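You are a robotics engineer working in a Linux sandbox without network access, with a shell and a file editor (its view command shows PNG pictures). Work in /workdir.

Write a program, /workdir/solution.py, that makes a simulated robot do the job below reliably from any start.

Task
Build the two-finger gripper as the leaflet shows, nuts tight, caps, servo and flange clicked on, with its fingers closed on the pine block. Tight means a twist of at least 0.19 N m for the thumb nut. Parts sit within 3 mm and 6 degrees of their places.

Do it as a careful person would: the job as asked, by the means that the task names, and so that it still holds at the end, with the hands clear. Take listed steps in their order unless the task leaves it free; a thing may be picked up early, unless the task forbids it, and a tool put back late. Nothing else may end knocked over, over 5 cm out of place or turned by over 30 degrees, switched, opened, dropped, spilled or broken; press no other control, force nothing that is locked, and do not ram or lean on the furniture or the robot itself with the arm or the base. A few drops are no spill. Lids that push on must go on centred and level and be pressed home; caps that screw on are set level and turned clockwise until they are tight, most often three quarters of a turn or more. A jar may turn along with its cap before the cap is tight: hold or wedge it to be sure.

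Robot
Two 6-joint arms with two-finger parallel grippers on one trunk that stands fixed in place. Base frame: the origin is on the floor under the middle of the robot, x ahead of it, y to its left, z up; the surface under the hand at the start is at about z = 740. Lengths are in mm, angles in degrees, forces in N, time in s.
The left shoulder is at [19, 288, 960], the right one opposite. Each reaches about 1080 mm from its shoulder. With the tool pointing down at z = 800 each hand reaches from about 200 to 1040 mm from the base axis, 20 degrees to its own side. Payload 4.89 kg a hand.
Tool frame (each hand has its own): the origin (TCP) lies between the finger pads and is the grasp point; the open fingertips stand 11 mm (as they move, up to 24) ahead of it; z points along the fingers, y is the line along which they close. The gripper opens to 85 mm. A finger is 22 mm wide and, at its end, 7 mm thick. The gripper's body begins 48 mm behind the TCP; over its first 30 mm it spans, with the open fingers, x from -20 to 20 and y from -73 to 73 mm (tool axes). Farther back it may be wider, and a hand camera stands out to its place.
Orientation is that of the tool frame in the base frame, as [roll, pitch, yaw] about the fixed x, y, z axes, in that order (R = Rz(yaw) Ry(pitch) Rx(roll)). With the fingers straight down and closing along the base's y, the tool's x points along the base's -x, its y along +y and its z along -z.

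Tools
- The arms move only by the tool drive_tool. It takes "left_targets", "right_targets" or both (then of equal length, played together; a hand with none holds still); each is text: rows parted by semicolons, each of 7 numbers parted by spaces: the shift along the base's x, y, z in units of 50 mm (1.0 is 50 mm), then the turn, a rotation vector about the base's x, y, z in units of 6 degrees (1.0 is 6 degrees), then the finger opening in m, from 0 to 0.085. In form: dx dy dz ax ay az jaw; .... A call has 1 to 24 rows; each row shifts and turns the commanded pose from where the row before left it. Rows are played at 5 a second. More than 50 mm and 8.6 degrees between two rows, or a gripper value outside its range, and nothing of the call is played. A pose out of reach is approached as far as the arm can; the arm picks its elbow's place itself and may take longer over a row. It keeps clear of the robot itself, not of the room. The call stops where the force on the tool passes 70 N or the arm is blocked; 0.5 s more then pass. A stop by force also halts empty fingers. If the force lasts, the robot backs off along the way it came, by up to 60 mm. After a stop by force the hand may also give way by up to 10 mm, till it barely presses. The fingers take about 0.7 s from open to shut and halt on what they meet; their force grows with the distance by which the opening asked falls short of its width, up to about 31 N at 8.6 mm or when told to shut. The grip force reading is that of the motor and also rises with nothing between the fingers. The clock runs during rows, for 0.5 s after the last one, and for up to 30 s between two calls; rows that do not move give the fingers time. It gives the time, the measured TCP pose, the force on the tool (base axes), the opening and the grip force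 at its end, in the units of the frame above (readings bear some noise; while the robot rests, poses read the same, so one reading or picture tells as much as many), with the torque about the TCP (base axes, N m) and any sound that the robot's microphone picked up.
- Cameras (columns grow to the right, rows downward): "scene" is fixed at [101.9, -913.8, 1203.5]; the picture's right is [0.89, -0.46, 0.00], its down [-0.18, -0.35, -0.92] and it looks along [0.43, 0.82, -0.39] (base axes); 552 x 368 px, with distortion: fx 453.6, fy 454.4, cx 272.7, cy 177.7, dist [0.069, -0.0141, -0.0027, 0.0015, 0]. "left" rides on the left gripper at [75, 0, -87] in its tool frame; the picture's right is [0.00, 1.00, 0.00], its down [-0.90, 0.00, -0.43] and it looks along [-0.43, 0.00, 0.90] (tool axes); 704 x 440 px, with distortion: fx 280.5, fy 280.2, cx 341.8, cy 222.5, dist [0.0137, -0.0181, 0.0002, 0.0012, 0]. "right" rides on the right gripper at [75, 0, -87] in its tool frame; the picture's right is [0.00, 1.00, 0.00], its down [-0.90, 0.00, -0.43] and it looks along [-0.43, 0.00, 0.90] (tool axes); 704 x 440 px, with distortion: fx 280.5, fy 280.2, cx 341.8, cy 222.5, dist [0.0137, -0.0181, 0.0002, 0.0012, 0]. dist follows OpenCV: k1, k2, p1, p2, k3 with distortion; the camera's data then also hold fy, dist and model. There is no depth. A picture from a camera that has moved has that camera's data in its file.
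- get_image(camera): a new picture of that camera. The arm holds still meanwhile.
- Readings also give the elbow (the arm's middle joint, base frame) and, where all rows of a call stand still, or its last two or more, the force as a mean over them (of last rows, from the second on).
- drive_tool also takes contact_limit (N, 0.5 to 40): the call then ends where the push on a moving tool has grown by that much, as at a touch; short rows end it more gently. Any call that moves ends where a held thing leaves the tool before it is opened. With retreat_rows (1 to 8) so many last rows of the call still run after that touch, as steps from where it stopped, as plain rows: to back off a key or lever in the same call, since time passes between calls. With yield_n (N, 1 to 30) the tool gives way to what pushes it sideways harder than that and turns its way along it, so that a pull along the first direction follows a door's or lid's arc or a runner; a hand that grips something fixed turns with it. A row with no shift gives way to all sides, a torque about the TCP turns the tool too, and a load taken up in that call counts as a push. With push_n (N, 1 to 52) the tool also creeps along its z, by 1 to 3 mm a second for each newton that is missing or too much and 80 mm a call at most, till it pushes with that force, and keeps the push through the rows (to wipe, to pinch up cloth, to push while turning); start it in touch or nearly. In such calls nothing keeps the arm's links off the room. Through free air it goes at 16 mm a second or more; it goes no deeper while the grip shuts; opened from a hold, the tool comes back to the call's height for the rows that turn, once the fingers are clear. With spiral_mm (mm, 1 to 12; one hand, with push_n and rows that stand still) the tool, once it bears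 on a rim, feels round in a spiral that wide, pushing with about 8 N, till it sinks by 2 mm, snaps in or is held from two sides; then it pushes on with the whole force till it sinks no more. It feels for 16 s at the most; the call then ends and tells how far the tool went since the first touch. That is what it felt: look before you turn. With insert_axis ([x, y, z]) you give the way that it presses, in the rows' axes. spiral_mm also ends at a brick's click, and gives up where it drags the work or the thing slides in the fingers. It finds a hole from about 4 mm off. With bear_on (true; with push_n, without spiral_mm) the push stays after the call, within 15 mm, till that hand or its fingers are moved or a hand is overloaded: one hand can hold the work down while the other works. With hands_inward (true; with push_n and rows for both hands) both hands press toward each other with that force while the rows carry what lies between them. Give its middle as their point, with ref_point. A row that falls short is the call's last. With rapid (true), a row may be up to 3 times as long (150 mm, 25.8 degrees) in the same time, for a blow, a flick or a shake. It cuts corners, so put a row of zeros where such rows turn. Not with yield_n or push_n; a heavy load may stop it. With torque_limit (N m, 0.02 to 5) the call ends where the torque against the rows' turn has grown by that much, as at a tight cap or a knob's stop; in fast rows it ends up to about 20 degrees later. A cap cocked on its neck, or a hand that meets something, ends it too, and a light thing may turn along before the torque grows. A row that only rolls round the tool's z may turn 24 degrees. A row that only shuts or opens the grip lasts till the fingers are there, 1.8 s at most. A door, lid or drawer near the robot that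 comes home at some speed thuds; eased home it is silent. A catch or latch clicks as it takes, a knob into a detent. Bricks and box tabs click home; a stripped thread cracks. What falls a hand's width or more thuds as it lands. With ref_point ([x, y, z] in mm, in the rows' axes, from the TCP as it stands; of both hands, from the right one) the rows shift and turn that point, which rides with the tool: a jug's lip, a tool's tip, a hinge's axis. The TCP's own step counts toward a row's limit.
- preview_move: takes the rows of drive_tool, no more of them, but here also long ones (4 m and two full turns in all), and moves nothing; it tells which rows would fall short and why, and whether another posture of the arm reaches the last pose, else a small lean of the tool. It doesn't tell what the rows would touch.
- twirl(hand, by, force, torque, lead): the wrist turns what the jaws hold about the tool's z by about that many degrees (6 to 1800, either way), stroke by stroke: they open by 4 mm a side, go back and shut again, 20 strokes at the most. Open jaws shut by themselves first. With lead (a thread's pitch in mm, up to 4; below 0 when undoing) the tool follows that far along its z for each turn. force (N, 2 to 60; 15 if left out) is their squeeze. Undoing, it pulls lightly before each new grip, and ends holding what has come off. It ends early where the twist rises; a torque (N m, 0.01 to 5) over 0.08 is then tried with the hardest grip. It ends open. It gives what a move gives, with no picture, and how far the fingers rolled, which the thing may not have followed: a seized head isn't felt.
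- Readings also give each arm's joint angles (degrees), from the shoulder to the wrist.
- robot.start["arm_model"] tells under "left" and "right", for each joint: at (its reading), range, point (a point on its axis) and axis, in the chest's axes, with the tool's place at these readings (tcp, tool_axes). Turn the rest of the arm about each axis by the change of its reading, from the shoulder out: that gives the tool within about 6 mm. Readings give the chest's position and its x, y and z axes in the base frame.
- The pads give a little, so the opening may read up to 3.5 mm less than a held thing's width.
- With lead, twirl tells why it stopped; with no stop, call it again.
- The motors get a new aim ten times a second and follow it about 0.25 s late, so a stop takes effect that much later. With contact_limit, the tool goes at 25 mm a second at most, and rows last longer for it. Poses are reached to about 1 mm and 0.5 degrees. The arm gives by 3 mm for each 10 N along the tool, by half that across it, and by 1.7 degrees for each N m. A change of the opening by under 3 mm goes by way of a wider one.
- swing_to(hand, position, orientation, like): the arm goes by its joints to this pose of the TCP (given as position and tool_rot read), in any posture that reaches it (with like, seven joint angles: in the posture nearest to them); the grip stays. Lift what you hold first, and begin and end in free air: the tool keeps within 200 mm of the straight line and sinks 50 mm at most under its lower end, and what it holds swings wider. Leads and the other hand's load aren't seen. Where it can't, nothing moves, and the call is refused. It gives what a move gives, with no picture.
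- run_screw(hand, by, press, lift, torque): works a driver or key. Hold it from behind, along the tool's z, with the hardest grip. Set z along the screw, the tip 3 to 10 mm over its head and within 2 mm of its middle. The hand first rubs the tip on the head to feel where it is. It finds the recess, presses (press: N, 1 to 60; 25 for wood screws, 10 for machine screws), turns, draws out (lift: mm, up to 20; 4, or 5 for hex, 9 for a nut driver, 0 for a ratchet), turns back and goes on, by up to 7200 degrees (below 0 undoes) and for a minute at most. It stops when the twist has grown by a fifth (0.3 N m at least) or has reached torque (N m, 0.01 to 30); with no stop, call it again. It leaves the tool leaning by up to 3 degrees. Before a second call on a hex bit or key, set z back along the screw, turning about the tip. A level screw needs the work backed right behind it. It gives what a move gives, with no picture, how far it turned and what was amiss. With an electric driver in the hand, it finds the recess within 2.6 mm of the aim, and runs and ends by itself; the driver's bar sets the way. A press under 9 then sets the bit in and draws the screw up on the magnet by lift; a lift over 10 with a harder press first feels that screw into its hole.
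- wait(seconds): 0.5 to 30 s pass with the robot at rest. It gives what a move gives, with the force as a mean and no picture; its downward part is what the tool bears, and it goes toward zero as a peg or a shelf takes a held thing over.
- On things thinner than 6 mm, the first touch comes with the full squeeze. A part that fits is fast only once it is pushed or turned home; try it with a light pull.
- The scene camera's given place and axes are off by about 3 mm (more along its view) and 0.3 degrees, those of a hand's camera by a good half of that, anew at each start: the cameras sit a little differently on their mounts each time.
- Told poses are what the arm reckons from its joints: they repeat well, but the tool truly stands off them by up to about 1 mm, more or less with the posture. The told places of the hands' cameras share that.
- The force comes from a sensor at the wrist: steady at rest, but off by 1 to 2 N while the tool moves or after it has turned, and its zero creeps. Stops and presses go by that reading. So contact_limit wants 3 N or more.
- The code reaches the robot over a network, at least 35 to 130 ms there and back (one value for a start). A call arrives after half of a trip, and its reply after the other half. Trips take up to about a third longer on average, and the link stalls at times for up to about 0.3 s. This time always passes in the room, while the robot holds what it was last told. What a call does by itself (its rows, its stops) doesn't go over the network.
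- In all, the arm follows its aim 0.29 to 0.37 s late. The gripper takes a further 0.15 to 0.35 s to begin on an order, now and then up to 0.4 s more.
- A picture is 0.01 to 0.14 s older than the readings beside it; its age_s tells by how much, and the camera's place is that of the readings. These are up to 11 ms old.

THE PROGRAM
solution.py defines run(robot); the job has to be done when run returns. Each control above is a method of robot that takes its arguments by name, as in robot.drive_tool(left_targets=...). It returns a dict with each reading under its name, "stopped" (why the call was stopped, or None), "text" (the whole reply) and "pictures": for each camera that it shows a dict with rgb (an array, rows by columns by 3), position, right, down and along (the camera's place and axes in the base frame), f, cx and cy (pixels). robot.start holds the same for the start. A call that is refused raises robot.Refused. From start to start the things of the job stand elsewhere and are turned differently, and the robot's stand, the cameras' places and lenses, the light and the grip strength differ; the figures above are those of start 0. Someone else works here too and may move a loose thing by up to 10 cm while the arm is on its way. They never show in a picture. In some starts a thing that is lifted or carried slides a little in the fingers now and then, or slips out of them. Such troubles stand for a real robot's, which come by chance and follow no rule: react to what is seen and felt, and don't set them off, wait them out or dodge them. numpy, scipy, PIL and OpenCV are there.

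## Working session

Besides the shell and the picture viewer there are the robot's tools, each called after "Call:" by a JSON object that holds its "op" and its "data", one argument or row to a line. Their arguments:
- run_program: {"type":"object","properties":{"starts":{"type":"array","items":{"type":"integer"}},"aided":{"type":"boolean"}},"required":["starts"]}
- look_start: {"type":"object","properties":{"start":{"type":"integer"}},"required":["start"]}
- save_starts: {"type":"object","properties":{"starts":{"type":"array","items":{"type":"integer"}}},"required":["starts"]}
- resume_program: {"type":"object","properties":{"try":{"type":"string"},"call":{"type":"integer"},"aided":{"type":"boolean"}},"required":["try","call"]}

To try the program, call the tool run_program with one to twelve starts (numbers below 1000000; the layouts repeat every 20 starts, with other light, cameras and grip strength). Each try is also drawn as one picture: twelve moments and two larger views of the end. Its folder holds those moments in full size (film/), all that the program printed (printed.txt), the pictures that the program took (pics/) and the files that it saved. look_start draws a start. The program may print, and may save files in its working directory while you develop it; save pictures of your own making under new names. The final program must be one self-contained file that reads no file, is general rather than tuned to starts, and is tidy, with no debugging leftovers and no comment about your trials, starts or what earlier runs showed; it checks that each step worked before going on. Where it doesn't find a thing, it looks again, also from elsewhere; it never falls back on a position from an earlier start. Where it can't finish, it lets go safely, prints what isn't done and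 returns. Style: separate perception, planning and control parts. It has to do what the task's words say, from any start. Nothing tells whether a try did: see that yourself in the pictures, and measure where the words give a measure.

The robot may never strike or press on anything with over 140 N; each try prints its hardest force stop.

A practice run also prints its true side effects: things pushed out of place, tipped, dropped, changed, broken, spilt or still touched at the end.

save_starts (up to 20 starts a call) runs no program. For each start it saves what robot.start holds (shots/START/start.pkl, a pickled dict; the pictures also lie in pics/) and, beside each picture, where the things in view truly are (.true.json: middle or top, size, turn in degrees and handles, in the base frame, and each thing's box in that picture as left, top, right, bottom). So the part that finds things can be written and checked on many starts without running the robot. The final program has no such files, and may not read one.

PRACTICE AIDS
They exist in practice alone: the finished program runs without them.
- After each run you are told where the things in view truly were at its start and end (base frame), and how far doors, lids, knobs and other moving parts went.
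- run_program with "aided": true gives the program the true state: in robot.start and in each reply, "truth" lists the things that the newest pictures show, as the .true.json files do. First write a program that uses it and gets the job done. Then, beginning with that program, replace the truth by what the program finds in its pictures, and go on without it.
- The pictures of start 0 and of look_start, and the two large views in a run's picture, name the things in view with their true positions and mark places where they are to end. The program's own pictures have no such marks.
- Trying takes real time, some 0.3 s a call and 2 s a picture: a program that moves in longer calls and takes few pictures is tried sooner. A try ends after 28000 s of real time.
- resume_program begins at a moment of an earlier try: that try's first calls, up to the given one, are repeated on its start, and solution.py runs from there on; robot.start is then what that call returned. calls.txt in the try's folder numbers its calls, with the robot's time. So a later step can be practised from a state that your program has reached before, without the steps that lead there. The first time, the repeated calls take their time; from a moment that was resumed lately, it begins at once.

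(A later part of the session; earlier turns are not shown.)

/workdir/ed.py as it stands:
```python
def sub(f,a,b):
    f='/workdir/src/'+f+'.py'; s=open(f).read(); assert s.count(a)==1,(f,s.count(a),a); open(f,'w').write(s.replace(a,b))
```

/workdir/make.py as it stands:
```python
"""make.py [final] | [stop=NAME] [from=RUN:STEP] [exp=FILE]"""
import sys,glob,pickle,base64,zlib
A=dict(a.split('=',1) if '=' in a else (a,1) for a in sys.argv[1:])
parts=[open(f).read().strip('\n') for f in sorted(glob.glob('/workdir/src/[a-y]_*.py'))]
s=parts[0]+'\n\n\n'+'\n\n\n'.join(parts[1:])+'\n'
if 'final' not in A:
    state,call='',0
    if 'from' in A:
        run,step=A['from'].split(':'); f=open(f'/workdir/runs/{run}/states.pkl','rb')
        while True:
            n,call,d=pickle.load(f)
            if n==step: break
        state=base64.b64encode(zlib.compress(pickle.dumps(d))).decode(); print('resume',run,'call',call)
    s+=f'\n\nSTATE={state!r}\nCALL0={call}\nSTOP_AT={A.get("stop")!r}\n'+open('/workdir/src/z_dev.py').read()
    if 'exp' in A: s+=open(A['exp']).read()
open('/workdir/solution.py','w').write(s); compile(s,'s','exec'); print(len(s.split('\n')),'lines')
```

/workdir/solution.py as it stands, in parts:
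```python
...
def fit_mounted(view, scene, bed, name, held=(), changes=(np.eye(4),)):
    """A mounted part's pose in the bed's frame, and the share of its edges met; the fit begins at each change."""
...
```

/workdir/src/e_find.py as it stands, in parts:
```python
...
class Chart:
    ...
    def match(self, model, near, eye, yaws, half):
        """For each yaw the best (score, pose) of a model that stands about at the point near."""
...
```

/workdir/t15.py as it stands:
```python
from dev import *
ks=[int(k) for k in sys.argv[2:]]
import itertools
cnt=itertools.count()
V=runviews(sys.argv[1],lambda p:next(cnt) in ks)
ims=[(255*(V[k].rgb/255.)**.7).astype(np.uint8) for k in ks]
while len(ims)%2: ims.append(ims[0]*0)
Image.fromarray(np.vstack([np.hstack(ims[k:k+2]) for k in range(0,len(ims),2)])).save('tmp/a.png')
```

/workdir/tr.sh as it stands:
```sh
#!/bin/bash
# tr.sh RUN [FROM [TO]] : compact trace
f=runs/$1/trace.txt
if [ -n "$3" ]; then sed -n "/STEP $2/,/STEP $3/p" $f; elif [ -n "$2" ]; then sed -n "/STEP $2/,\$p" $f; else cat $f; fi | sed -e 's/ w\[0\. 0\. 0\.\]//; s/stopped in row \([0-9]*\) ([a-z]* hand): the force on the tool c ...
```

```bash
cd /workdir; ls runs/023_start60/film | tail -4; grep -E "TROUBLE|finger |hunt" runs/023_start60/trace.txt | grep -v mounted | cut -c1-150; cat src/b_geom.py
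```

```text
08_837s.png
09_1113s.png
10_1239s.png
11_1417s.png
TROUBLE 241 the flange was put down
   244 LOOK 51 ['look_from', 'look_down', 'look_round', 'hunt']
   246 LOOK 52 ['look_from', 'look_round', 'hunt', 'find']
   248 LOOK 53 ['look_from', 'look_round', 'hunt', 'find']
   250 LOOK 54 ['look_from', 'look_round', 'hunt', 'find']
 hunt flange site [ 360.48 -209.57] -> [ 360.36 -209.68  765.26] bed [ 300.04 -134.21   26.15] tilt 0 low -0.0 grade 0.67
STEP red finger call 293 real 1326 cpu 58
TROUBLE 325 the red finger doesn't go home
TROUBLE 330 the red finger was put down
   333 LOOK 68 ['look_from', 'look_down', 'look_round', 'hunt']
   335 LOOK 69 ['look_from', 'look_round', 'hunt', 'find']
   337 LOOK 70 ['look_from', 'look_round', 'hunt', 'find']
   339 LOOK 71 ['look_from', 'look_round', 'hunt', 'find']
 hunt red finger site [ 479.89 -240.35] -> [ 478.46 -242.6   755.  ] bed [332.76 -16.07  15.88] tilt 1 low -0.7 grade 0.97
STEP blue finger call 405 real 1673 cpu 90
 finger red [29.48  3.42]
 finger blue [30.63  4.58]
 finger red [30.1  -0.12]
 finger blue [31.18  0.79]
# ======================================================================================
# Geometry
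# ======================================================================================

GREEN, RED, BLUE, WARM, PALE, METAL, DARK, HOLE, MIRROR = range(1, 10)
UP = np.array([0.0, 0.0, 1.0])


def pose(x=0.0, y=0.0, z=0.0, yaw=0.0):
    c, s = math.cos(math.radians(yaw)), math.sin(math.radians(yaw))
    return np.array([[c, -s, 0, x], [s, c, 0, y], [0, 0, 1, z], [0, 0, 0, 1.0]])


def twist(shift=(0, 0, 0), turn=(0, 0, 0)):
    """A pose from a shift and a rotation vector."""
    T = np.eye(4)
    T[:3, :3] = cv2.Rodrigues(np.radians(np.array(turn, float)))[0]
    T[:3, 3] = shift
    return T


def turn_of(T):
    return np.degrees(Rotation.from_matrix(T[:3, :3]).as_rotvec())


def inverse(T):
    out = np.eye(4)
    out[:3, :3] = T[:3, :3].T
    out[:3, 3] = -T[:3, :3].T @ T[:3, 3]
    return out


def carry(T, points):
    return np.asarray(points, float) @ T[:3, :3].T + T[:3, 3]


def unit(vector):
    return vector / max(np.linalg.norm(vector), 1e-9)


def yaw_of(T):
    return math.degrees(math.atan2(T[1, 0] - T[0, 1], T[0, 0] + T[1, 1]))


def tilt_of(T):
    return math.degrees(math.acos(min(1.0, max(-1.0, T[2, 2]))))


def wrap(angle, period=360.0):
    return (angle + period / 2) % period - period / 2


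def arc(cx, cy, radius, start, end, count):
    a = np.radians(np.linspace(start, end, count))
    return np.stack([cx + radius * np.cos(a), cy + radius * np.sin(a)], 1)


def circle(cx, cy, radius, count=32):
    return arc(cx, cy, radius, 0, 360, count + 1)[:-1]


def rectangle(x0, x1, y0, y1, corner=0.0, count=5):
    if corner <= 0:
        return np.array([[x1, y1], [x0, y1], [x0, y0], [x1, y0]], float)
    r = corner
    return np.vstack([arc(x1 - r, y1 - r, r, 0, 90, count), arc(x0 + r, y1 - r, r, 90, 180, count),
                      arc(x0 + r, y0 + r, r, 180, 270, count), arc(x1 - r, y0 + r, r, 270, 360, count)])


def round_hull(discs):
    """The outline round discs (x, y, radius) that are listed anticlockwise."""
    leaves = []
    for (x0, y0, r0), (x1, y1, r1) in zip(discs, discs[1:] + discs[:1]):
        lean = math.acos((r0 - r1) / math.hypot(x1 - x0, y1 - y0))
        leaves.append(math.degrees(math.atan2(y1 - y0, x1 - x0) - lean))
    pieces = []
    for k, (x, y, r) in enumerate(discs):
        span = (leaves[k] - leaves[k - 1]) % 360
        pieces.append(arc(x, y, r, leaves[k - 1], leaves[k - 1] + span, 2 + int(span / 17)))
    return np.vstack(pieces)


def teeth(first, pitch, count, flank):
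    """The outline of a row of teeth; flank lists (radius, half width) from root to tip."""
    side = np.array(flank, float)
    tooth = np.vstack([side * [1, -1], side[::-1]])
    return np.vstack([tooth @ pose(yaw=first + k * pitch)[:2, :2].T for k in range(count)])


def mirrored(outline):
    return outline[::-1] * [1, -1]


def subdivided(ring, spacing):
    closed = np.vstack([ring, ring[:1]])
    run = np.append(0, np.cumsum(np.linalg.norm(np.diff(closed, axis=0), axis=1)))
    at = np.arange(0, run[-1], spacing)
    return np.column_stack([np.interp(at, run, closed[:, k]) for k in (0, 1)])


def fill(canvas, polygon, value):
    cv2.fillPoly(canvas, [np.round(polygon * 16).astype(np.int32)], int(value), shift=4)


class Solid:
    """An outline drawn up from z0 to z1, with bevelled top edge, holes, and sockets in its underside.

    weight, foot and rims tell how far its edges, its lowest edge and its holes' rims are trusted.
    """

    def __init__(self, outline, z0, z1, paint=None, holes=(), sockets=(), bevel=0.0, frame=None,
                 weight=1.0, foot=0.5, rims=0.3):
        self.outline, self.z0, self.z1, self.paint = outline, z0, z1, paint
        self.holes, self.sockets, self.bevel = holes, sockets, bevel
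        self.upright = frame is None
        self.frame = np.eye(4) if frame is None else frame
        self.back = inverse(self.frame)
        self.weight, self.foot, self.rims = weight, foot, rims
        self.low = np.append(outline.min(0), z0 + 0.3)
        self.high = np.append(outline.max(0), z1 - max(bevel, 0.3))
        self.cell = max(0.15, float(np.ptp(outline, axis=0).max()) / 600)
        self.convex = len(cv2.convexHull(outline.astype(np.float32))) > 0.9 * len(outline)
        mask = np.zeros(np.ceil((self.high - self.low)[1::-1] / self.cell).astype(int) + 5, np.uint8)
        for ring, value in [(outline, 1)] + [(hole, 0) for hole in holes]:
            fill(mask, (ring - self.low[:2]) / self.cell + 2, value)
        self.mask = cv2.distanceTransform(mask, cv2.DIST_L2, 3) > 1.2 + 0.3 / self.cell

    def at_height(self, ring, z):
        return carry(self.frame, np.column_stack([ring, np.full(len(ring), z)]))

    def edges(self, spacing):
        """Rows of point, tangent, both face normals, weight as outline and weight as crease."""
        up, rows = UP, []

        def add(points, tangent, n1, n2, outline, crease):
            rest = np.concatenate([tangent, n1, n2, [outline, crease]])
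            rows.append(np.hstack([points, np.tile(rest, (len(points), 1))]))

        def steps(length):
            n = max(1, int(length / spacing + 0.37))
            return ((np.arange(n) + 0.5) / n)[:, None]

        rings = [(self.outline, self.bevel, self.weight, True)]
        rings += [(hole[::-1], 0.0, self.rims, False) for hole in self.holes]
        for ring, bevel, weight, outer in rings:
            a = np.column_stack([ring, np.zeros(len(ring))])
            d = np.roll(a, -1, 0) - a
            length = np.linalg.norm(d, axis=1)
            t = d / length[:, None]
            n = np.cross(t, up)
            height = self.z1 - bevel - self.z0
            for k in range(len(a)):
                line = a[k] + steps(length[k]) * d[k]
                if bevel:
                    slope = (n[k] + up) / math.sqrt(2)
                    add(line - bevel * n[k] + self.z1 * up, t[k], up, slope, weight, 0.4 * weight)
                    add(line + (self.z1 - bevel) * up, t[k], slope, n[k], weight, 0)
                else:
                    add(line + self.z1 * up, t[k], up, n[k], weight, 0.7 * weight)
                if outer:
                    add(line + self.z0 * up, t[k], n[k], -up, weight * self.foot, 0)
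                    add(a[k] + (self.z0 + steps(height) * height) * up, up, n[k - 1], n[k], weight, 0)
        for ring in (*self.holes, *self.sockets):
            a = np.insert(subdivided(ring, spacing), 2, self.z0, axis=1)
            for start, end in zip(a, np.roll(a, -1, 0)):
                add((start + end)[None] / 2, unit(end - start), -up, -up, self.rims, 2 * self.rims)
        rows = np.vstack(rows)
        rows[:, :3] = carry(self.frame, rows[:, :3])
        for k in (3, 6, 9):
            rows[:, k:k + 3] = rows[:, k:k + 3] @ self.frame[:3, :3].T
        return rows[rows[:, 12] > 0]

    def covers(self, xy):
        at = np.round((xy - self.low[:2]) / self.cell + 2).astype(int)
        rows, columns = self.mask.shape
        return self.mask[np.clip(at[..., 1], 0, rows - 1), np.clip(at[..., 0], 0, columns - 1)]

    def hides(self, points, eye):
        p = carry(self.back, points)
        d = carry(self.back, eye) - p
        d[np.abs(d) < 1e-6] = 1e-6
        ta, tb = (self.low - p) / d, (self.high - p) / d
        near = np.maximum(np.minimum(ta, tb).max(1), 0)
        far = np.minimum(np.maximum(ta, tb).min(1), 1)
        hit = near < far
        if hit.any():
            t = near[hit, None] + (far - near)[hit, None] * np.linspace(0.02, 0.98, 12)
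            hit[hit] = self.covers(p[hit, None, :2] + t[..., None] * d[hit, None, :2]).any(1)
        return hit

    def skin(self, spacing):
        """Points all over the faces that a hand coming from above can meet."""
        rim = np.vstack([subdivided(ring, spacing) for ring in [self.outline, *self.holes]])
        if not self.upright:
            layers = np.linspace(self.z0, self.z1, 2 + int((self.z1 - self.z0) / spacing))
            return np.vstack([self.at_height(rim, z) for z in layers])
        grid = np.mgrid[self.low[0]:self.high[0]:2 * spacing, self.low[1]:self.high[1]:2 * spacing].reshape(2, -1).T
        return self.at_height(np.vstack([rim, grid[self.covers(grid)]]), self.z1)


class Model:
    """A rigid thing made of solids, listed from the bottom up."""

    def __init__(self, solids, spacing=1.2):
        self.solids = solids
        self.paints = list(dict.fromkeys(solid.paint for solid in solids if solid.paint != MIRROR))
        rows = np.vstack([solid.edges(spacing) for solid in solids])
        self.points, self.tangents, self.n1, self.n2 = (rows[:, k:k + 3] for k in (0, 3, 6, 9))
        self.as_outline, self.as_crease = rows[:, 12], rows[:, 13]
        self.skin = np.vstack([solid.skin(2 * spacing) for solid in solids])
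        self.corners = np.vstack([s.at_height(s.outline, z) for s in solids for z in (s.z0, s.z1)])
        self.low, self.high = self.corners.min(0), self.corners.max(0)
        self.middle = (self.low + self.high) / 2
        self.radius = float(np.linalg.norm(self.corners[:, :2] - self.middle[:2], axis=1).max())
        self.bores = np.array([(*hole.mean(0), 0) for solid in solids for hole in solid.holes] or [(0, 0, 0)])

    def hides(self, points, eye):
        hidden = np.zeros(len(points), bool)
        for solid in self.solids:
            hidden |= solid.hides(points, eye)
        return hidden

    def holds(self, points):
        """Which points lie inside the model."""
        inside = np.zeros(len(points), bool)
        for solid in self.solids:
            q = carry(solid.back, points)
            inside |= solid.covers(q[:, :2]) & (q[:, 2] > solid.z0) & (q[:, 2] < solid.z1)
        return inside

    def seen_from(self, eye):
        """Indices and weights of the edge samples that show from a point of the model's frame."""
        sight = eye - self.points
        a, b = (self.n1 * sight).sum(1) > 0, (self.n2 * sight).sum(1) > 0
        weight = np.where(a != b, self.as_outline, self.as_crease * a)
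        index = np.flatnonzero(weight > 0)
        index = index[~self.hides(self.points[index], eye)]
        return index, weight[index]

    def draw(self, canvas, to_pixels, paint=None):
        """Paints the model as seen from above: flat in one paint, or in its own with holes open."""
        for solid in self.solids:
            heights = np.linspace(solid.z0, solid.z1, 2 if solid.convex else 4)
            layers = [to_pixels(solid.at_height(solid.outline, z)) for z in heights]
            top = layers[-1]
            if solid.convex:
                layers = [cv2.convexHull(np.vstack(layers).astype(np.float32))[:, 0]]
            for layer in layers:
                fill(canvas, layer, paint or (MIRROR if solid.paint == METAL else solid.paint))
            if paint is None and solid.upright:
                fill(canvas, top, solid.paint)
                for hole in solid.holes if solid.paint != DARK else ():
                    fill(canvas, to_pixels(solid.at_height(hole, solid.z1)), HOLE)
        return canvas
```

View /workdir/runs/023_start60/film.png

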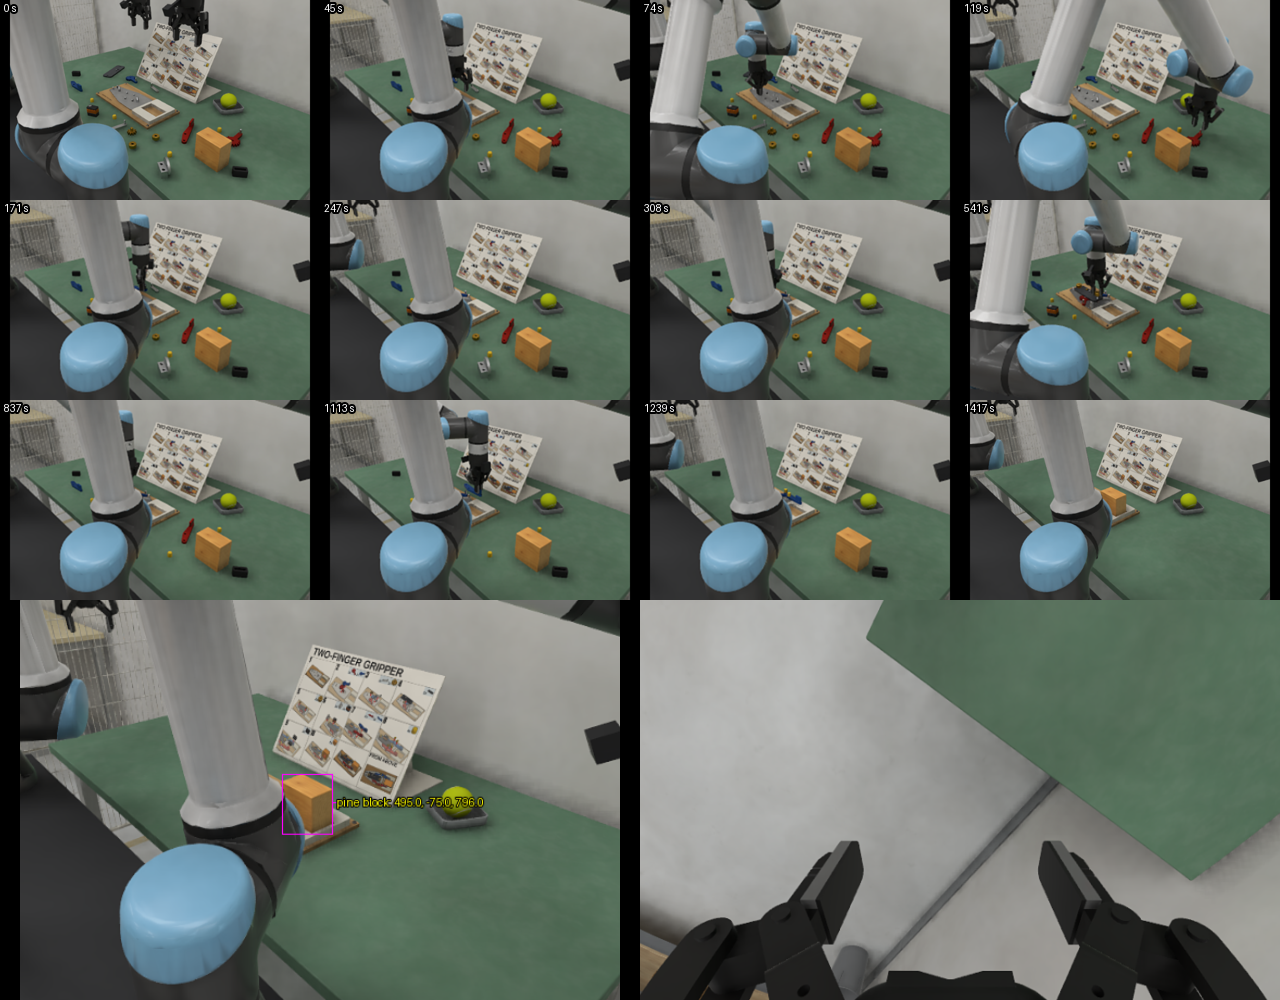

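```bash
cd /workdir && export OMP_NUM_THREADS=1; n=$(grep -c LOOK runs/023_start60/trace.txt); python t15.py 023_start60 $((n-2)) $((n-1)); W=150 ./tr.sh 023_start60 "red finger" "blue finger" | grep -v LOOK | sed -n 8,50p
```

```text
 301 t860.1 r n1 d[-1.12 -0.47 0. ] w[-0.18 0.02 0.17] j19.0 -> [ 544.7 -238. 807.4] y19.2 F [0.3, 0.7, 0.3] o 19.2 0.2 
 settled [-0.6 0.31 -0.59] [-0.22 0.03 0.31]
 302 t862.3 r n7 d[ 0. 0. -30.59] j19.0 {'cl': 5.0} -> [ 544. -237.9 776.6] y19.2 F [0.4, 0.4, 0.2] o 19.2 0.1 
 303 t864.2 r n3 d[0. 0. 0.] j0.0 -> [ 544. -237.9 776.6] y19.6 F [0.3, 0.3, 0.0] o 8.1 37.8 
 held [-0.26 0.1 -0.02 -0. 0.34 -0.16] 0.85
 305 t865.8 r n2 d[ 0. 0. 14.] j0.0 {'cl': 14} -> [ 543.9 -237.8 790.5] y19.6 F [-0.3, 0.1, -1.0] o 8.1 37.9 
 306 t870.8 r n19 d[-96.88 188.76 50.62] w[ -0.31 -0.14 -109.08] j0.0 -> [446.3 -49.5 840.5] y-88.8 F [-2.9, -3.0, 0.4] o 8.4 37.5 
 307 t872.1 r n3 d[ 0. 0. -12.] j0.0 {'cl': 12} -> [447.4 -49. 829. ] y-89.4 F [-0.1, -0.1, -1.0] o 8.4 37.2 
 held [ 0.28 -0.44 0.1 -0.03 0.06 -0.02] 0.46
 followed [ 0.28 -0.44 0.1 -0.03 0.06 -0.02] 0.46
 bed [ 0.02 -0.16 0.22 0.02 -0.01 -0.06] 0.86
 mounted red gear link [ 0.02 -24.18 16.3 ] -44.18 was [ 0.03 -24.17 16.3 ] -41.91 0.22
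 mounted red plain link [ 37. -12.05 16.3 ] -40.97 was [ 37. -12.05 16.3 ] -42.08 0.07
 goal [450.92 -48.36 803.04] -87.71 tilt 0.49
 309 t873.4 r n1 d[ 3.1 0.89 -4.88] w[-0.04 -0.04 2.16] j0.0 -> [450.3 -48.7 824.6] y-87.4 F [0.0, 0.4, -0.5] o 8.4 38.0 
 310 t874.4 r n1 d[0.5 0.27 0. ] w[-0.15 0.04 -0.25] j0.0 -> [451.1 -48. 824. ] y-87.4 F [0.1, -0.3, -0.8] o 8.4 37.7 
 settled [-0.18 -0.36 0.54] [-0.19 0.05 -0.32]
 311 t876.1 r n13 d[ 0. 0. -24.96] j0.0 {'cl': 7} -> [450.7 -48.4 819.5] y-87.7 F [-0.2, -0.2, -0.5] o 8.1 38.0 STOP r6 
 312 t878.2 r n15 d[ 0. 0. -22.46] j0.0 {'cl': 15} -> [450.5 -48. 817. ] y-87.5 F [0.1, 0.0, 1.8] o 8.1 37.6 STOP r8 
 313 t879.6 r n3 d[-0.18 -0.36 12.58] w[-0.19 0.05 -0.32] j0.0 {'cl': 12} -> [450.6 -47.8 829.1] y-88.0 F [-0.1, 0.3, -1.3] o 8.1 38.0 
 held [ 3.29 -0.19 -0.07 -0.02 -0.87 0.23] 0.34
 followed [ 0.01 0.63 -6.65 0.03 -8.32 0.92] 0.66
 bed [-0. 0.03 0.17 0.01 -0. -0.06] 0.85
 mounted red gear link [ 0.02 -24.19 16.3 ] -46.26 was [ 0.02 -24.18 16.3 ] -44.18 0.18
 mounted red plain link [ 37.01 -12.04 16.3 ] -39.93 was [ 37. -12.05 16.3 ] -40.97 0.13
 goal [452.57 -51.34 809.39] -86.92 tilt 7.83
 315 t881.2 r n2 d[ 1.64 -2.98 1.35] w[8.31 0.48 0.8 ] j0.0 -> [452.1 -51. 830.7] y-86.9 F [0.2, 0.4, -1.2] o 8.1 38.1 
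 316 t882.1 r n1 d[ 0.37 -0.27 0. ] w[ 0.18 0.05 -0.01] j0.0 -> [453.2 -51.6 830.5] y-87.0 F [0.4, 0.1, -1.3] o 8.1 37.9 
 317 t883.1 r n1 d[-0.38 0.16 0. ] w[0.14 0.04 0.05] j0.0 -> [452.7 -51.1 831. ] y-87.0 F [0.0, 0.4, -1.3] o 8.1 38.1 
 settled [-0.13 -0.24 -0.11] [-0.05 -0.25 0.05]
 318 t885.5 r n13 d[ 0. 0. -25.61] j0.0 {'cl': 7} -> [452.6 -51.1 819.3] y-87.0 F [0.1, 0.2, 0.5] o 8.1 37.5 STOP r9 
 319 t887.4 r n11 d[ 0. 0. -15.91] j0.0 {'cl': 15} -> [452.7 -51.1 819.3] y-87.0 F [0.4, 0.5, 1.1] o 8.1 37.4 STOP r7 
 320 t888.9 r n4 d[-0.13 -0.24 16.51] w[-0.05 -0.25 0.05] j0.0 {'cl': 12} -> [451.6 -51.8 835.7] y-87.0 F [0.2, -0.1, -1.2] o 8.1 37.5 
 held [ 0.15 0.31 -0.08 0.03 0.04 0.23] 0.68
 followed [ 0. 0.28 -0.35 0.02 -0.09 0.25] 0.69
 bed [-0.1 -0.1 0.07 0.03 0. -0.06] 0.85
 mounted red gear link [ 0.01 -24.19 16.3 ] -47.41 was [ 0.02 -24.19 16.3 ] -46.26 0.27
 mounted red plain link [ 37.01 -12.04 16.3 ] -39.71 was [ 37.01 -12.04 16.3 ] -39.93 0.17
 goal [452.81 -51.09 809.63] -86.54 tilt 7.95
 322 t890.3 r n1 d[ 0.25 0.25 -4.76] w[0.11 0.07 0.38] j0.0 -> [452.2 -51.1 831.2] y-87.0 F [0.1, 0.1, -0.2] o 8.1 37.8 
 settled [ 0.61 0.01 -0.07] [ 0.06 -0.28 0.41]
 323 t892.7 r n13 d[ 0. 0. -25.56] j0.0 {'cl': 7} -> [452.9 -51.2 819.5] y-86.8 F [0.4, 0.3, 1.0] o 8.1 37.5 STOP r9 
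 324 t894.6 r n11 d[ 0. 0. -15.87] j0.0 {'cl': 15} -> [453.2 -51.1 819.5] y-86.8 F [0.2, 0.2, 1.5] o 8.1 37.7 STOP r7 
```

View /workdir/tmp/a.png

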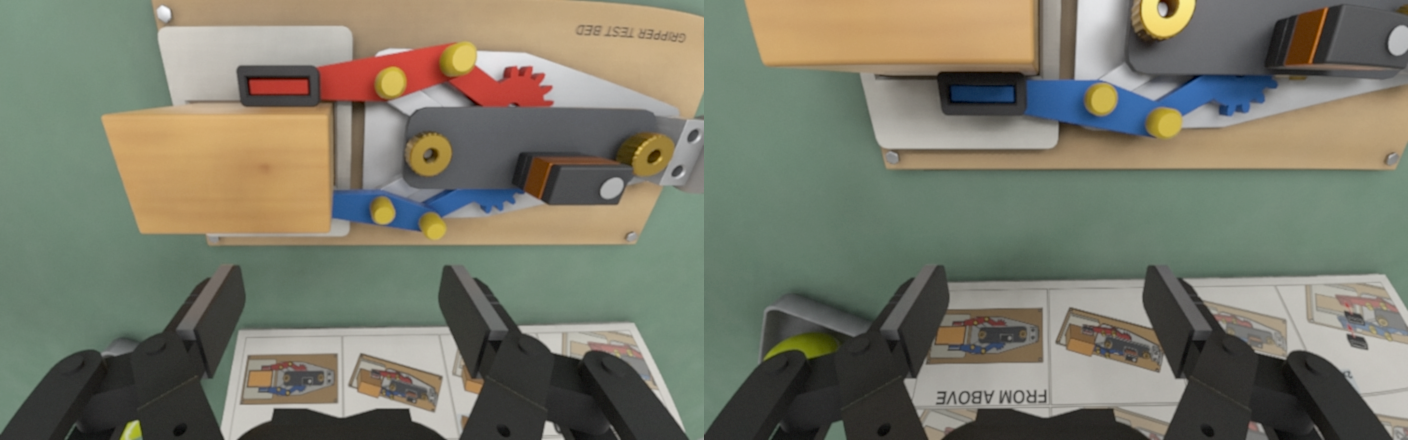

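```bash
cd /workdir && cat src/f_close.py && cat > t30.py <<'E'
import re,glob,sys,numpy as np,collections
R=collections.defaultdict(list)
for f in sorted(sum([glob.glob(f'runs/{n}_*/trace.txt') for n in sys.argv[1:]],[])):
    step='';inline=False
    for l in open(f):
        if l.startswith('STEP'): step=l[5:].split(' call')[0]
        if 'LOOK' in l: inline="['line_up'" in l
        m=re.match(r' mounted (.*) \[(.*?)\] (\S+) was \[(.*?)\] (\S+) (\S+)',l)
        if m and inline:
            k=re.sub('red |blue |rear |front ','',step+' / '+m[1])
            R[k].append((float(m[6]),np.linalg.norm(np.array(m[2].split(),float)-np.array(m[4].split(),float)),abs((float(m[3])-float(m[5])+180)%360-180),f[5:16],step))
for k,v in R.items():
    a=np.array([x[:3] for x in v]); print(k,len(v),'sup',np.percentile(a[:,0],[0,5,25,50,90]).round(2),'dxy',np.percentile(a[:,1],[50,90,100]).round(2),'dyaw',np.percentile(a[:,2],[50,90,100]).round(2))
    for lo,hi in((0,.15),(.15,.3),(.3,.45),(.45,1)):
        b=a[(a[:,0]>=lo)&(a[:,0]<hi)]
        if len(b): print('    ',lo,hi,len(b),'dxy',np.percentile(b[:,1],[50,90,100]).round(2),'dyaw',np.percentile(b[:,2],[50,90,100]).round(2))
E
python t30.py 021 023 027
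```

```text
# ======================================================================================
# Perception: the camera's mount, the bed and the held part from close by
# ======================================================================================

def calibrate(views, bed, beside):
    """The change of the camera's pose on its mount, and the bed's pose, that make all views agree."""
    def placed(x):
        return twist(x[:3], x[3:6]), bed @ pose(x[6], x[7], 0, x[8])

    def layout(x):
        change, T = placed(x)
        cameras = [inverse(view.place @ change) for view in views]
        return [(view, BED, camera @ T, [(model, camera @ P) for model, P in beside])
                for view, camera in zip(views, cameras)]

    x, support = fit_edges(layout, [3] * 3 + [0.4] * 3 + [6, 6, 2], (10, 7, 4, 3, 2, 1.5))
    return placed(x) + (support,)


def fit_bed(view, scene, held=()):
    """The bed's pose as this picture has it, which takes up the arm's errors at this posture."""
    hiding = scene.standing()[2:] + list(held)
    hiding = [(model, T) for model, T in hiding if np.linalg.norm(T[:2, 3] - scene.bed[:2, 3]) < 330]
    below = pose(*view.hand[:2, 3], scene.level + PLATE)
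    return fit_pose([view], BED, scene.bed, (1, 1, 0.5, 0.08, 0.08, 0.25), (5, 3, 2, 1.5), hiding, below)


def fit_mounted(view, scene, bed, name, held=(), changes=(np.eye(4),)):
    """A mounted part's pose in the bed's frame, and the share of its edges met; the fit begins at each change."""
    thing = scene.mounted[name]
    hiding = [(other.kind.model, bed @ other.pose) for other in scene.mounted.values() if other is not thing]
    swings = thing.kind in (RED_GEAR, BLUE_GEAR, LINK, PINION)
    spread = (0.1, 0.1, 0, 0, 0, 2) if swings else (1, 1, 0, 0, 0, 0.7 if thing.kind.period else 0)
    T, support = max((fit_pose([view], thing.kind.model, bed @ thing.pose @ change, spread, (6, 4, 2, 1.5),
                               hiding + [(BED, bed)] + list(held)) for change in changes), key=lambda fit: fit[1])
    return inverse(bed) @ T, support


def fit_swing(view, bed, mounted_at, names, angles):
    """The angle at which these parts, which swing together, go best with a picture.

    mounted_at(angle) gives all mounted parts. The fit begins at each angle; the first is the likeliest.
    """
    camera = inverse(view.place) @ bed

    def layout(x):
        placed = {name: (thing.kind.model, camera @ thing.pose) for name, thing in mounted_at(x[0]).items()}
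        return [(view, *placed[name], [(BED, camera)] + [item for other, item in placed.items() if other != name])
                for name in names]

    fits = [fit_edges(layout, [300], (5, 3, 1.5), [angle]) for angle in angles]
    return max(fits, key=lambda fit: fit[1] + 0.03 * (fit is fits[0]))[0][0]


def fit_held(view, kind, held, spread=(1, 0.3, 0.3, 0.2, 0.7), change=np.eye(4)):
    """A held part's pose in the hand's frame, and the share of its edges met; the fit begins at the change."""
    pinch = view.hand @ pinch_point(view.opening)
    spin = 0 if not kind.period else 3 if kind is PINION else 0.4
    T = pinch @ change @ inverse(pinch) @ view.hand @ held
    T, support = fit_pose([view], kind.model, T, (*spread, spin), about=pinch)
    return inverse(view.hand) @ T, support


def follow_held(view, kind, held):
    """The same for a part that was seen in the jaws before, and may since have slid down or pivoted."""
    def merit(fit):
        change = inverse(pinch_point(view.opening)) @ fit[0] @ inverse(held) @ pinch_point(view.opening)
        aside, down = np.abs(change[[0, 2], 3])
        pivot = tilt_of(fit[0] @ inverse(still[0]))
        return fit[1] - 0.06 * max(0, aside - 0.4) - 0.012 * down - 0.04 * min(pivot, 3)

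    still = fit_held(view, kind, held)
    changes = [twist((0, 0, -slide), (0, pivot, 0)) for slide in (0, 3, 7, 12) for pivot in (0, 4, -4, 10, -10)]
    fits = [fit_held(view, kind, held, (0.1, 0.3, 3, 0.2, 2), change) for change in changes]
    return max([still, *fits], key=merit)
gear link / gear link 28 sup [0.   0.69 0.77 0.8  0.84] dxy [0.11 0.19 0.25] dyaw [0.12 0.24 0.37]
     0 0.15 1 dxy [0.01 0.01 0.01] dyaw [0.37 0.37 0.37]
     0.45 1 27 dxy [0.12 0.19 0.25] dyaw [0.12 0.22 0.28]
drive pinion / gear link 28 sup [0.65 0.68 0.74 0.78 0.81] dxy [0.06 0.11 0.14] dyaw [0.16 0.51 0.74]
     0.45 1 28 dxy [0.06 0.11 0.14] dyaw [0.16 0.51 0.74]
finger / gear link 56 sup [0.18 0.27 0.51 0.56 0.78] dxy [0.01 0.01 0.02] dyaw [0.46 1.55 2.27]
     0.15 0.3 4 dxy [0.01 0.01 0.01] dyaw [1.61 2.21 2.27]
     0.3 0.45 2 dxy [0.01 0.01 0.01] dyaw [0.91 0.93 0.93]
     0.45 1 50 dxy [0.01 0.01 0.02] dyaw [0.31 1.44 1.82]
finger / plain link 56 sup [0.   0.   0.54 0.6  0.72] dxy [0.01 0.02 0.04] dyaw [0.25 0.54 1.11]
     0 0.15 9 dxy [0.   0.   0.01] dyaw [0.   1.05 1.11]
     0.15 0.3 1 dxy [0. 0. 0.] dyaw [0.22 0.22 0.22]
     0.45 1 46 dxy [0.01 0.02 0.04] dyaw [0.28 0.53 0.6 ]
cap / finger 97 sup [0.49 0.57 0.66 0.72 0.8 ] dxy [0.44 1.33 1.95] dyaw [0.2  0.54 1.55]
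     0.45 1 97 dxy [0.44 1.33 1.95] dyaw [0.2  0.54 1.55]
pad / finger 55 sup [0.7  0.73 0.77 0.79 0.85] dxy [0.46 1.14 1.46] dyaw [0.21 0.56 1.75]
     0.45 1 55 dxy [0.46 1.14 1.46] dyaw [0.21 0.56 1.75]
```

```bash
cd /workdir && python - <<'E'
from ed import sub
sub('k_build','''            scene.mounted[name].pose = fit_mounted(view, scene, bed, name, in_hand)[0]
        return bed''','''            T, support = fit_mounted(view, scene, bed, name, in_hand)
            if support > 0.4:
                scene.mounted[name].pose = T
        return bed''')
E
cat src/d_view.py src/g_ways.py; python make.py final; awk 'length>120{print FILENAME": "FNR" "length}' solution.py; python -m pyflakes solution.py 2>&1 | head; python - <<'E'
import ast,re,collections
s=open('/workdir/solution.py').read(); t=ast.parse(s)
words=collections.Counter(re.findall(r'[A-Za-z_]\w*',s))
for n in ast.walk(t):
    if isinstance(n,(ast.FunctionDef,ast.ClassDef)) and words[n.name]<2: print('unused def',n.name)
    if isinstance(n,ast.Name) and isinstance(n.ctx,ast.Store) and words[n.id]<2: print('unused name',n.id)
    if isinstance(n,ast.Attribute) and isinstance(n.ctx,ast.Store) and not any(isinstance(m,ast.Attribute) and m.attr==n.attr and isinstance(m.ctx,ast.Load) for m in ast.walk(t)): print('unused attr',n.attr)
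    if isinstance(n,ast.FunctionDef):
        loads={m.id for m in ast.walk(n) if isinstance(m,ast.Name) and isinstance(m.ctx,ast.Load)}
        for m in ast.walk(n):
            if isinstance(m,ast.Name) and isinstance(m.ctx,ast.Store) and m.id not in loads and m.id!='_': print('unused local',n.name,m.id)
        for a in n.args.args:
            if a.arg not in loads and a.arg!='self': print('unused arg',n.name,a.arg)
E
```

```text
# ======================================================================================
# Perception: pictures and the fitting of models to their edges
# ======================================================================================

def ramp(value, start, end):
    return np.clip((value - start) / (end - start), 0, 1)


def log_colours(rgb):
    """Red and blue against green, and the brightness, as logarithms."""
    level = np.log(rgb + 6)
    return level[..., 0] - level[..., 1], level[..., 2] - level[..., 1], level.mean(-1)


class View:
    """A picture with its lens; place is the camera's pose (x right, y down, z along)."""

    def __init__(self, picture, place, hand, opening):
        self.rgb = np.ascontiguousarray(picture["rgb"][..., :3])
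        self.height, self.width = self.rgb.shape[:2]
        self.focal = np.array([picture["f"], picture.get("fy", picture["f"])], float)
        self.centre = np.array([picture["cx"], picture["cy"]], float)
        self.lens = np.array(picture.get("dist", np.zeros(5)), float)
        self.place, self.hand, self.opening = place, hand, opening
        smooth = cv2.GaussianBlur(self.rgb.astype(np.float32), (0, 0), 0.6)
        root = np.sqrt(smooth + 12)
        self.tones = root + 0.8 * (root - root.mean(2, keepdims=True))
        self.free = ~self._own_fingers()
        self.paints = None

    def _own_fingers(self):
        canvas = np.zeros((self.height, self.width), np.uint8)
        boxes = paired(self.opening, self.opening, FINGER_SIZES)
        lumps = [list(itertools.product(b[:2], b[2:4], b[4:])) for b in boxes]
        lumps += [lump + [(x, math.copysign(y, lump[0][1]), 62) for x in (-14, 14) for y in (30, 70)]
                  for lump in lumps[-2:]]
        lumps.append(list(itertools.product((-20, 20), (-25, 25), (54, 70))))
        for lump in lumps:
            fill(canvas, cv2.convexHull(self.project(carry(self.hand, lump)).astype(np.float32))[:, 0], 1)
        return cv2.dilate(canvas, np.ones((5, 5), np.uint8)) > 0

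    def table_tint(self):
        a, b, _ = log_colours(cv2.blur(self.rgb, (5, 5))[self.free].astype(np.float32))
        counts, a_bins, b_bins = np.histogram2d(a, b, 30, [[-0.55, 0.05], [-0.5, 0.1]])
        counts = cv2.GaussianBlur(counts * (a_bins[1:, None] + b_bins[None, 1:] < -0.2), (0, 0), 1)
        i, j = np.unravel_index(counts.argmax(), counts.shape)
        near = np.hypot(a - a_bins[i] - 0.01, b - b_bins[j] - 0.01) < 0.06
        return np.array([np.median(a[near]), np.median(b[near])])

    def sort_paints(self, tint):
        """How well each pixel goes with each paint, given the tint that the table has in this camera."""
        a, b, light = log_colours(cv2.GaussianBlur(self.rgb.astype(np.float32), (0, 0), 0.8))
        a, b = a - tint[0], b - tint[1]
        table = (np.hypot(a, b) < 0.07) & self.free
        light = light - np.median(light[table if table.sum() > 500 else self.free])
        depth = np.hypot(a - 0.23, b - 0.17)
        hue = np.degrees(np.arctan2(b - 0.17, a - 0.23))
        grey = np.maximum(ramp(depth, 0.2, 0.11), ramp(light, -0.8, -1.1) * ramp(depth, 0.45, 0.3))
        paints = {GREEN: ramp(np.hypot(a + 0.03, b + 0.02), 0.23, 0.15),
                  RED: ramp(depth, 0.45, 0.75) * ramp(np.abs(hue + 8), 32, 22),
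                  BLUE: ramp(depth, 0.33, 0.55) * ramp(np.abs(hue - 142), 42, 30),
                  WARM: ramp(depth, 0.2, 0.32) * ramp(np.abs(hue + 74), 42, 32),
                  PALE: grey * ramp(light, 0.0, 0.3), METAL: grey * ramp(light, -0.4, -0.1),
                  DARK: grey * ramp(light, 0.35, 0.1)}
        self.paints = {paint: share.astype(np.float32) for paint, share in paints.items()}

    def pixels(self, q):
        """Pixels of points given in the camera's frame; those out of its field land far outside."""
        depth = np.maximum(q[..., 2], 1e-3)
        x, y = q[..., 0] / depth, q[..., 1] / depth
        r = np.minimum(x * x + y * y, 3.0)
        k1, k2, p1, p2, k3 = self.lens
        gain = 1 + r * (k1 + r * (k2 + r * k3))
        xc, yc = np.clip(x, -2, 2), np.clip(y, -2, 2)
        uv = np.stack([x * gain + 2 * p1 * xc * yc + p2 * (r + 2 * xc * xc),
                       y * gain + 2 * p2 * xc * yc + p1 * (r + 2 * yc * yc)], -1)
        return np.clip(uv * self.focal + self.centre, -3000, 3000)

    def project(self, points):
        return self.pixels(carry(inverse(self.place), points))

    def on_level(self, uv, z):
        """The points at height z that these pixels look at."""
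        matrix = np.array([[self.focal[0], 0, self.centre[0]], [0, self.focal[1], self.centre[1]], [0, 0, 1]])
        flat = cv2.undistortPoints(np.array(uv, float).reshape(-1, 1, 2), matrix, self.lens).reshape(-1, 2)
        rays = np.column_stack([flat, np.ones(len(flat))]) @ self.place[:3, :3].T
        return self.place[:3, 3] + rays * ((z - self.place[2, 3]) / np.minimum(rays[:, 2:], -1e-3))

    def shows(self, uv, border=4, free=None):
        u, v = np.round(uv[..., 0]).astype(int), np.round(uv[..., 1]).astype(int)
        inside = (u >= border) & (u < self.width - border) & (v >= border) & (v < self.height - border)
        free = self.free if free is None else free
        return inside & free[np.clip(v, 0, self.height - 1), np.clip(u, 0, self.width - 1)]

    def covered_by(self, things):
        """The pixels that these (model, pose) pairs take up."""
        canvas = np.zeros((self.height, self.width), np.uint8)
        for model, T in things:
            model.draw(canvas, lambda points, T=T: self.project(carry(T, points)), 1)
        return canvas > 0


def sample(image, uv):
    uv = uv.astype(np.float32)
    return cv2.remap(image, uv[..., 0], uv[..., 1], cv2.INTER_LINEAR, borderMode=cv2.BORDER_REPLICATE)


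class EdgeMatch:
    """The picture's edges next to those of a model that stands at a pose in the camera's frame."""

    def __init__(self, view, model, T, reach, others=()):
        self.view = view
        index, weight = model.seen_from(inverse(T)[:3, 3])
        q = carry(T, model.points[index])
        uv = view.pixels(q)
        keep = view.shows(uv)
        for other, placed in others:
            back = inverse(placed)
            keep[keep] = ~other.hides(carry(back, q[keep]), back[:3, 3])
        along_edge = view.pixels(q + 0.2 * model.tangents[index] @ T[:3, :3].T) - uv
        size = np.linalg.norm(along_edge, axis=1)
        keep &= size > 0.02
        self.index, self.uv = index[keep], uv[keep]
        self.points = model.points[self.index]
        along_edge = along_edge[keep] / size[keep, None]
        self.normal = along_edge[:, ::-1] * [1, -1]
        self.expected = weight[keep] * np.minimum(1, size[keep] / size.max(initial=1e-6) * 2.5)
        self.offset = self.strength = self.weight = np.zeros(0)
        if len(self.index):
            self._search(along_edge, reach)

    def _search(self, along_edge, reach):
        half = int(math.ceil(reach * 2)) + 2
        steps = np.arange(-half, half + 1) * 0.5
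        line = self.uv[:, None] + steps[:, None] * self.normal[:, None]
        profile = sum(sample(self.view.tones, line + k * along_edge[:, None]) for k in (-1.0, 0.0, 1.0)) / 3
        slope = np.linalg.norm(profile[:, 2:] - profile[:, :-2], axis=2)
        steps = steps[1:-1]
        middle = slope[:, 1:-1]
        peaks = (middle >= slope[:, :-2]) & (middle > slope[:, 2:])
        merit = peaks * np.sqrt(middle) * np.exp(-0.5 * (steps[1:-1] / (1.1 * reach)) ** 2)
        best = merit.argmax(1) + 1
        rows = np.arange(len(best))
        a, b, c = slope[rows, best - 1], slope[rows, best], slope[rows, best + 1]
        self.offset = steps[best] + 0.25 * np.clip((a - c) / np.minimum(a - 2 * b + c, -1e-6), -1, 1)
        self.strength = np.where(merit.max(1) > 0, b * b / (b * b + 0.45 ** 2), 0)
        self.weight = self.expected * self.strength

    def errors(self, T):
        return ((self.view.pixels(carry(T, self.points)) - self.uv) * self.normal).sum(1) - self.offset

    def support(self, width=0.9):
        """How much of the expected edge length has an edge right on it, and that length."""
        return float((self.weight * np.exp(-0.5 * (self.offset / width) ** 2)).sum()), float(self.expected.sum())


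def fit_edges(layout, spread, reaches=(5, 3, 2, 1.5), start=None):
    """Fits parameters so that models lie on the pictures' edges.

    layout(parameters) lists (view, model, pose in the camera's frame, hiding things); spread is
    how far each parameter is expected from zero. Gives the parameters and the share of edges met.
    """
    spread = np.array(spread, float)
    x = np.zeros(len(spread)) if start is None else np.array(start, float)
    for reach in reaches:
        matches = [EdgeMatch(view, model, T, reach, others) for view, model, T, others in layout(x)]
        weight = np.concatenate([m.weight for m in matches])
        if weight.sum() < 3:
            return x, 0.0

        def errors(p, matches=matches):
            return np.concatenate([m.errors(item[2]) for m, item in zip(matches, layout(p))])

        base = errors(x)
        slopes = np.column_stack([(errors(x + 0.02 * e) - base) / 0.02 for e in np.eye(len(x))])
        step = np.zeros(len(x))
        for scale in (0.8, 0.5, 0.35, 0.25, 0.25):
            w = weight / (1 + ((base + slopes @ step) / (scale * reach)) ** 2)
            normal = slopes.T @ (slopes * w[:, None]) + np.diag(1 / spread ** 2)
            step = -np.linalg.solve(normal, slopes.T @ (w * base) + x / spread ** 2)
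        x = x + step
    met = np.sum([EdgeMatch(view, model, T, 2, others).support() for view, model, T, others in layout(x)], 0)
    return x, met[0] / max(met[1], 1e-6)


def fit_pose(views, model, T, spread, reaches=(5, 3, 2, 1.5), others=(), about=None):
    """Refines a pose; spread gives three shifts and three turns in the frame about (else the pose's own)."""
    about = T if about is None else about
    rest = inverse(about) @ T
    cameras = [inverse(view.place) for view in views]
    hiding = [[(other, camera @ placed) for other, placed in others] for camera in cameras]
    free = np.flatnonzero(spread)

    def moved(x):
        change = np.zeros(6)
        change[free] = x
        return about @ twist(change[:3], change[3:]) @ rest

    def layout(x):
        placed = moved(x)
        return [(view, model, camera @ placed, hide) for view, camera, hide in zip(views, cameras, hiding)]

    x, support = fit_edges(layout, np.array(spread, float)[free], reaches)
    return moved(x), support
# ======================================================================================
# Planning: reach, room and ways
# ======================================================================================

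PATH_SPACING = 12.0


def raised(T, height):
    return pose(z=height) @ T


class Reach:
    """Where one arm can hold its hand."""

    WRIST_TURN, NEAREST, FARTHEST = 166.0, 277.0, 885.0
    WRIST_HEIGHT, WRIST_OFFSET, WRIST_LENGTH, WRIST_AHEAD = 242.0, 133.8, 100.0, 170.0

    def __init__(self, base):
        self.base, self.side = np.array(base[:2], float), math.copysign(1, base[1])

    def heading(self, xy):
        """The yaw of an upright hand at which the last joint stands in the middle of its range."""
        dx, dy = np.subtract(xy[:2], self.base)
        aside = math.asin(min(1.0, self.WRIST_OFFSET / math.hypot(dx, dy)))
        return math.degrees(math.atan2(dy, dx) + self.side * aside)

    def wrist(self, H):
        """The wrist's middle, the axis of the arm's bending joints and the axis of the last joint but one."""
        middle = H[:3, 3] + self.WRIST_HEIGHT * H[:3, 2]
        across = pose(yaw=self.heading(middle))[:3, 1]
        outward = np.cross(across, H[:3, 2])
        return middle, across, outward / np.linalg.norm(outward)

    def wrist_turn(self, H):
        outward = self.wrist(H)[2]
        return -math.degrees(math.atan2(outward @ H[:3, 1], outward @ H[:3, 0]))

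    def wrist_clear(self, H, points, level):
        """Whether the wrist's joints keep off the table, the robot's body and these points."""
        middle, across, outward = self.wrist(H)
        back = middle - self.WRIST_LENGTH * outward
        joints = (middle, back, back + self.side * self.WRIST_OFFSET * across)
        return middle[0] > self.WRIST_AHEAD and all(
            p[2] > level + 85 and np.linalg.norm(points - p, axis=1).min() > 80 for p in joints)

    def radius(self, H):
        return float(np.linalg.norm(H[:2, 3] + self.WRIST_HEIGHT * H[:2, 2] - self.base))

    def lowest(self, H):
        """How low the hand can go here before the arm meets the robot's body."""
        inside = self.NEAREST - self.radius(H)
        return 790 + 2 * inside if inside > 0 else -math.inf

    def allows(self, H):
        return self.radius(H) < self.FARTHEST and H[2, 3] > self.lowest(H) and abs(self.wrist_turn(H)) < self.WRIST_TURN

    def stretch(self, H):
        """A cost for reaching far out or into the other arm's half."""
        return max(0, self.radius(H) - 560) / 25 + max(0, -self.side * H[1, 3] - 150) / 10


def nearby(points, xy, distance=190.0):
    return points[np.linalg.norm(points[:, :2] - xy[:2], axis=1) < distance]


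def box_gaps(H, boxes, points):
    """For each point and box of the hand: the gap sideways, and the point's height over the box's underside."""
    q = carry(inverse(H), points)
    q = q[q[:, 2] > boxes[:, 4].min() - 15][:, None]
    dx = np.maximum(boxes[:, 0] - q[..., 0], q[..., 0] - boxes[:, 1]).clip(0)
    dy = np.maximum(boxes[:, 2] - q[..., 1], q[..., 1] - boxes[:, 3]).clip(0)
    return np.hypot(dx, dy), q[..., 2] - boxes[:, 4]


def room(H, boxes, points):
    """The least gap sideways that the hand keeps as it comes along its fingers to a pose.

    Below 0 it is how far short of the pose the hand would be stopped.
    """
    gap, over = box_gaps(H, boxes, points)
    return float(np.where(gap > 0, gap, -0.7 - over)[over > -0.7].min(initial=50))


def crowding(gap):
    return 280 - 5 * gap if gap <= 0 else 0.5 * max(0.0, 6 - gap) ** 2 + (60 if gap < 1 else 0)


def box_corners(boxes):
    return np.stack([boxes[:, list(corner)] for corner in itertools.product((0, 1), (2, 3), (4, 5))], 1)


def lowest_corner(H, boxes):
    reach_down = np.minimum(boxes[:, ::2] * H[2, :3], boxes[:, 1::2] * H[2, :3])
    return float(H[2, 3] + reach_down.sum(1).min())


def lowest_point(T, kind):
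    return float(carry(T, kind.model.corners)[:, 2].min())


def clear_height(H, boxes, points, margin=12.0):
    """The lowest height of the TCP here at which the hand is well clear of the points."""
    level = pose(*H[:2, 3], 0, yaw_of(H))
    corners = carry(inverse(raised(level, H[2, 3])) @ H, box_corners(boxes))
    upright = np.stack([corners.min(1), corners.max(1)], 2).reshape(-1, 6)
    gap, over = box_gaps(level, upright, nearby(points, H[:2, 3], np.abs(upright[:, :4]).max() + 40))
    return margin + float(over[gap < margin].max(initial=0))


def backed_off(H, boxes, points):
    """The nearest pose back along the fingers at which the hand is above the points round it."""
    for distance in range(20, 160, 10):
        back = H @ pose(z=distance)
        if clear_height(back, boxes, points, 6) < back[2, 3]:
            break
    return back


def with_load(boxes, kind, held, sag):
    corners = carry(held, kind.model.corners)
    return np.vstack([boxes, np.column_stack([corners.min(0) - sag * UP, corners.max(0)]).ravel()])


def path_over(scene, reach, points, line, start, goal, boxes, cruise):
    """Poses along a line on the table, each as low as the things round it allow, and what the path costs."""
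    guesses = [reach.heading(reach.wrist(H)[0]) + reach.wrist_turn(H) for H in (start, goal)]
    yaws = [guess + wrap(yaw_of(H) - guess) for guess, H in zip(guesses, (start, goal))]
    leans = [turn_of(pose(yaw=-yaw) @ H) for yaw, H in zip(yaws, (start, goal))]
    run = np.append(0, np.cumsum(np.linalg.norm(np.diff(line, axis=0), axis=1) + 1e-3))
    turn = abs(yaws[1] - yaws[0]) + np.linalg.norm(leans[1] - leans[0])
    shares = np.linspace(0, 1, 2 + int(max(run[-1] / PATH_SPACING, turn / 4)))
    path = [pose(np.interp(s * run[-1], run, line[:, 0]), np.interp(s * run[-1], run, line[:, 1]), 0,
                 yaws[0] + s * (yaws[1] - yaws[0])) @ twist(turn=leans[0] + s * (leans[1] - leans[0])) for s in shares]
    on_table = np.array([scene.level - lowest_corner(H, boxes) for H in path])
    heights = on_table + np.clip(0.8 * run[-1] * np.minimum(shares, 1 - shares), 12, cruise)
    heights = np.maximum(heights, [max(clear_height(H, boxes, points), reach.lowest(H)) for H in path])
    cost = (2 + np.clip(heights - on_table - cruise, 0, None) / 12).sum()
    cost += 50 * sum(scene.table_margin(H[:2, 3]) < 40 or reach.radius(H) > reach.FARTHEST for H in path[1:-1])
    apart = np.abs(np.arange(len(path))[:, None] - np.arange(len(path)))
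    heights = np.maximum(heights, min(start[2, 3], goal[2, 3]))
    heights = (heights - PATH_SPACING * np.clip(apart - 2, 0, None)).max(1)
    for end, H in ((0, start), (-1, goal)):
        heights = np.maximum(heights, H[2, 3] - 1.5 * PATH_SPACING * apart[end])
    return cost, [raised(H, height) for H, height in zip(path, heights)]


def way(scene, reach, start, goal, boxes, cruise):
    """Poses from above the start to above the goal, clear of all things and cruise mm over the table."""
    a, b = start[:2, 3], goal[:2, 3]
    aside = np.array([a[1] - b[1], b[0] - a[0]]) / max(np.linalg.norm(b - a), 1)
    lines = [np.array([a, b])]
    if np.linalg.norm(b - a) > 120:
        lines += [np.array([a, a + share * (b - a) + offset * aside, b])
                  for share in (0.3, 0.6, 0.95) for offset in (-130, -65, 65, 130)]
    points, options = scene.obstacles(), []
    for line in lines:
        options.append(path_over(scene, reach, points, line, start, goal, boxes, cruise))
        if options[0][0] < 2.3 * len(options[0][1]):
            break
    return min(options, key=lambda option: option[0])[1]
2505 lines
python3.13: No module named pyflakes
```

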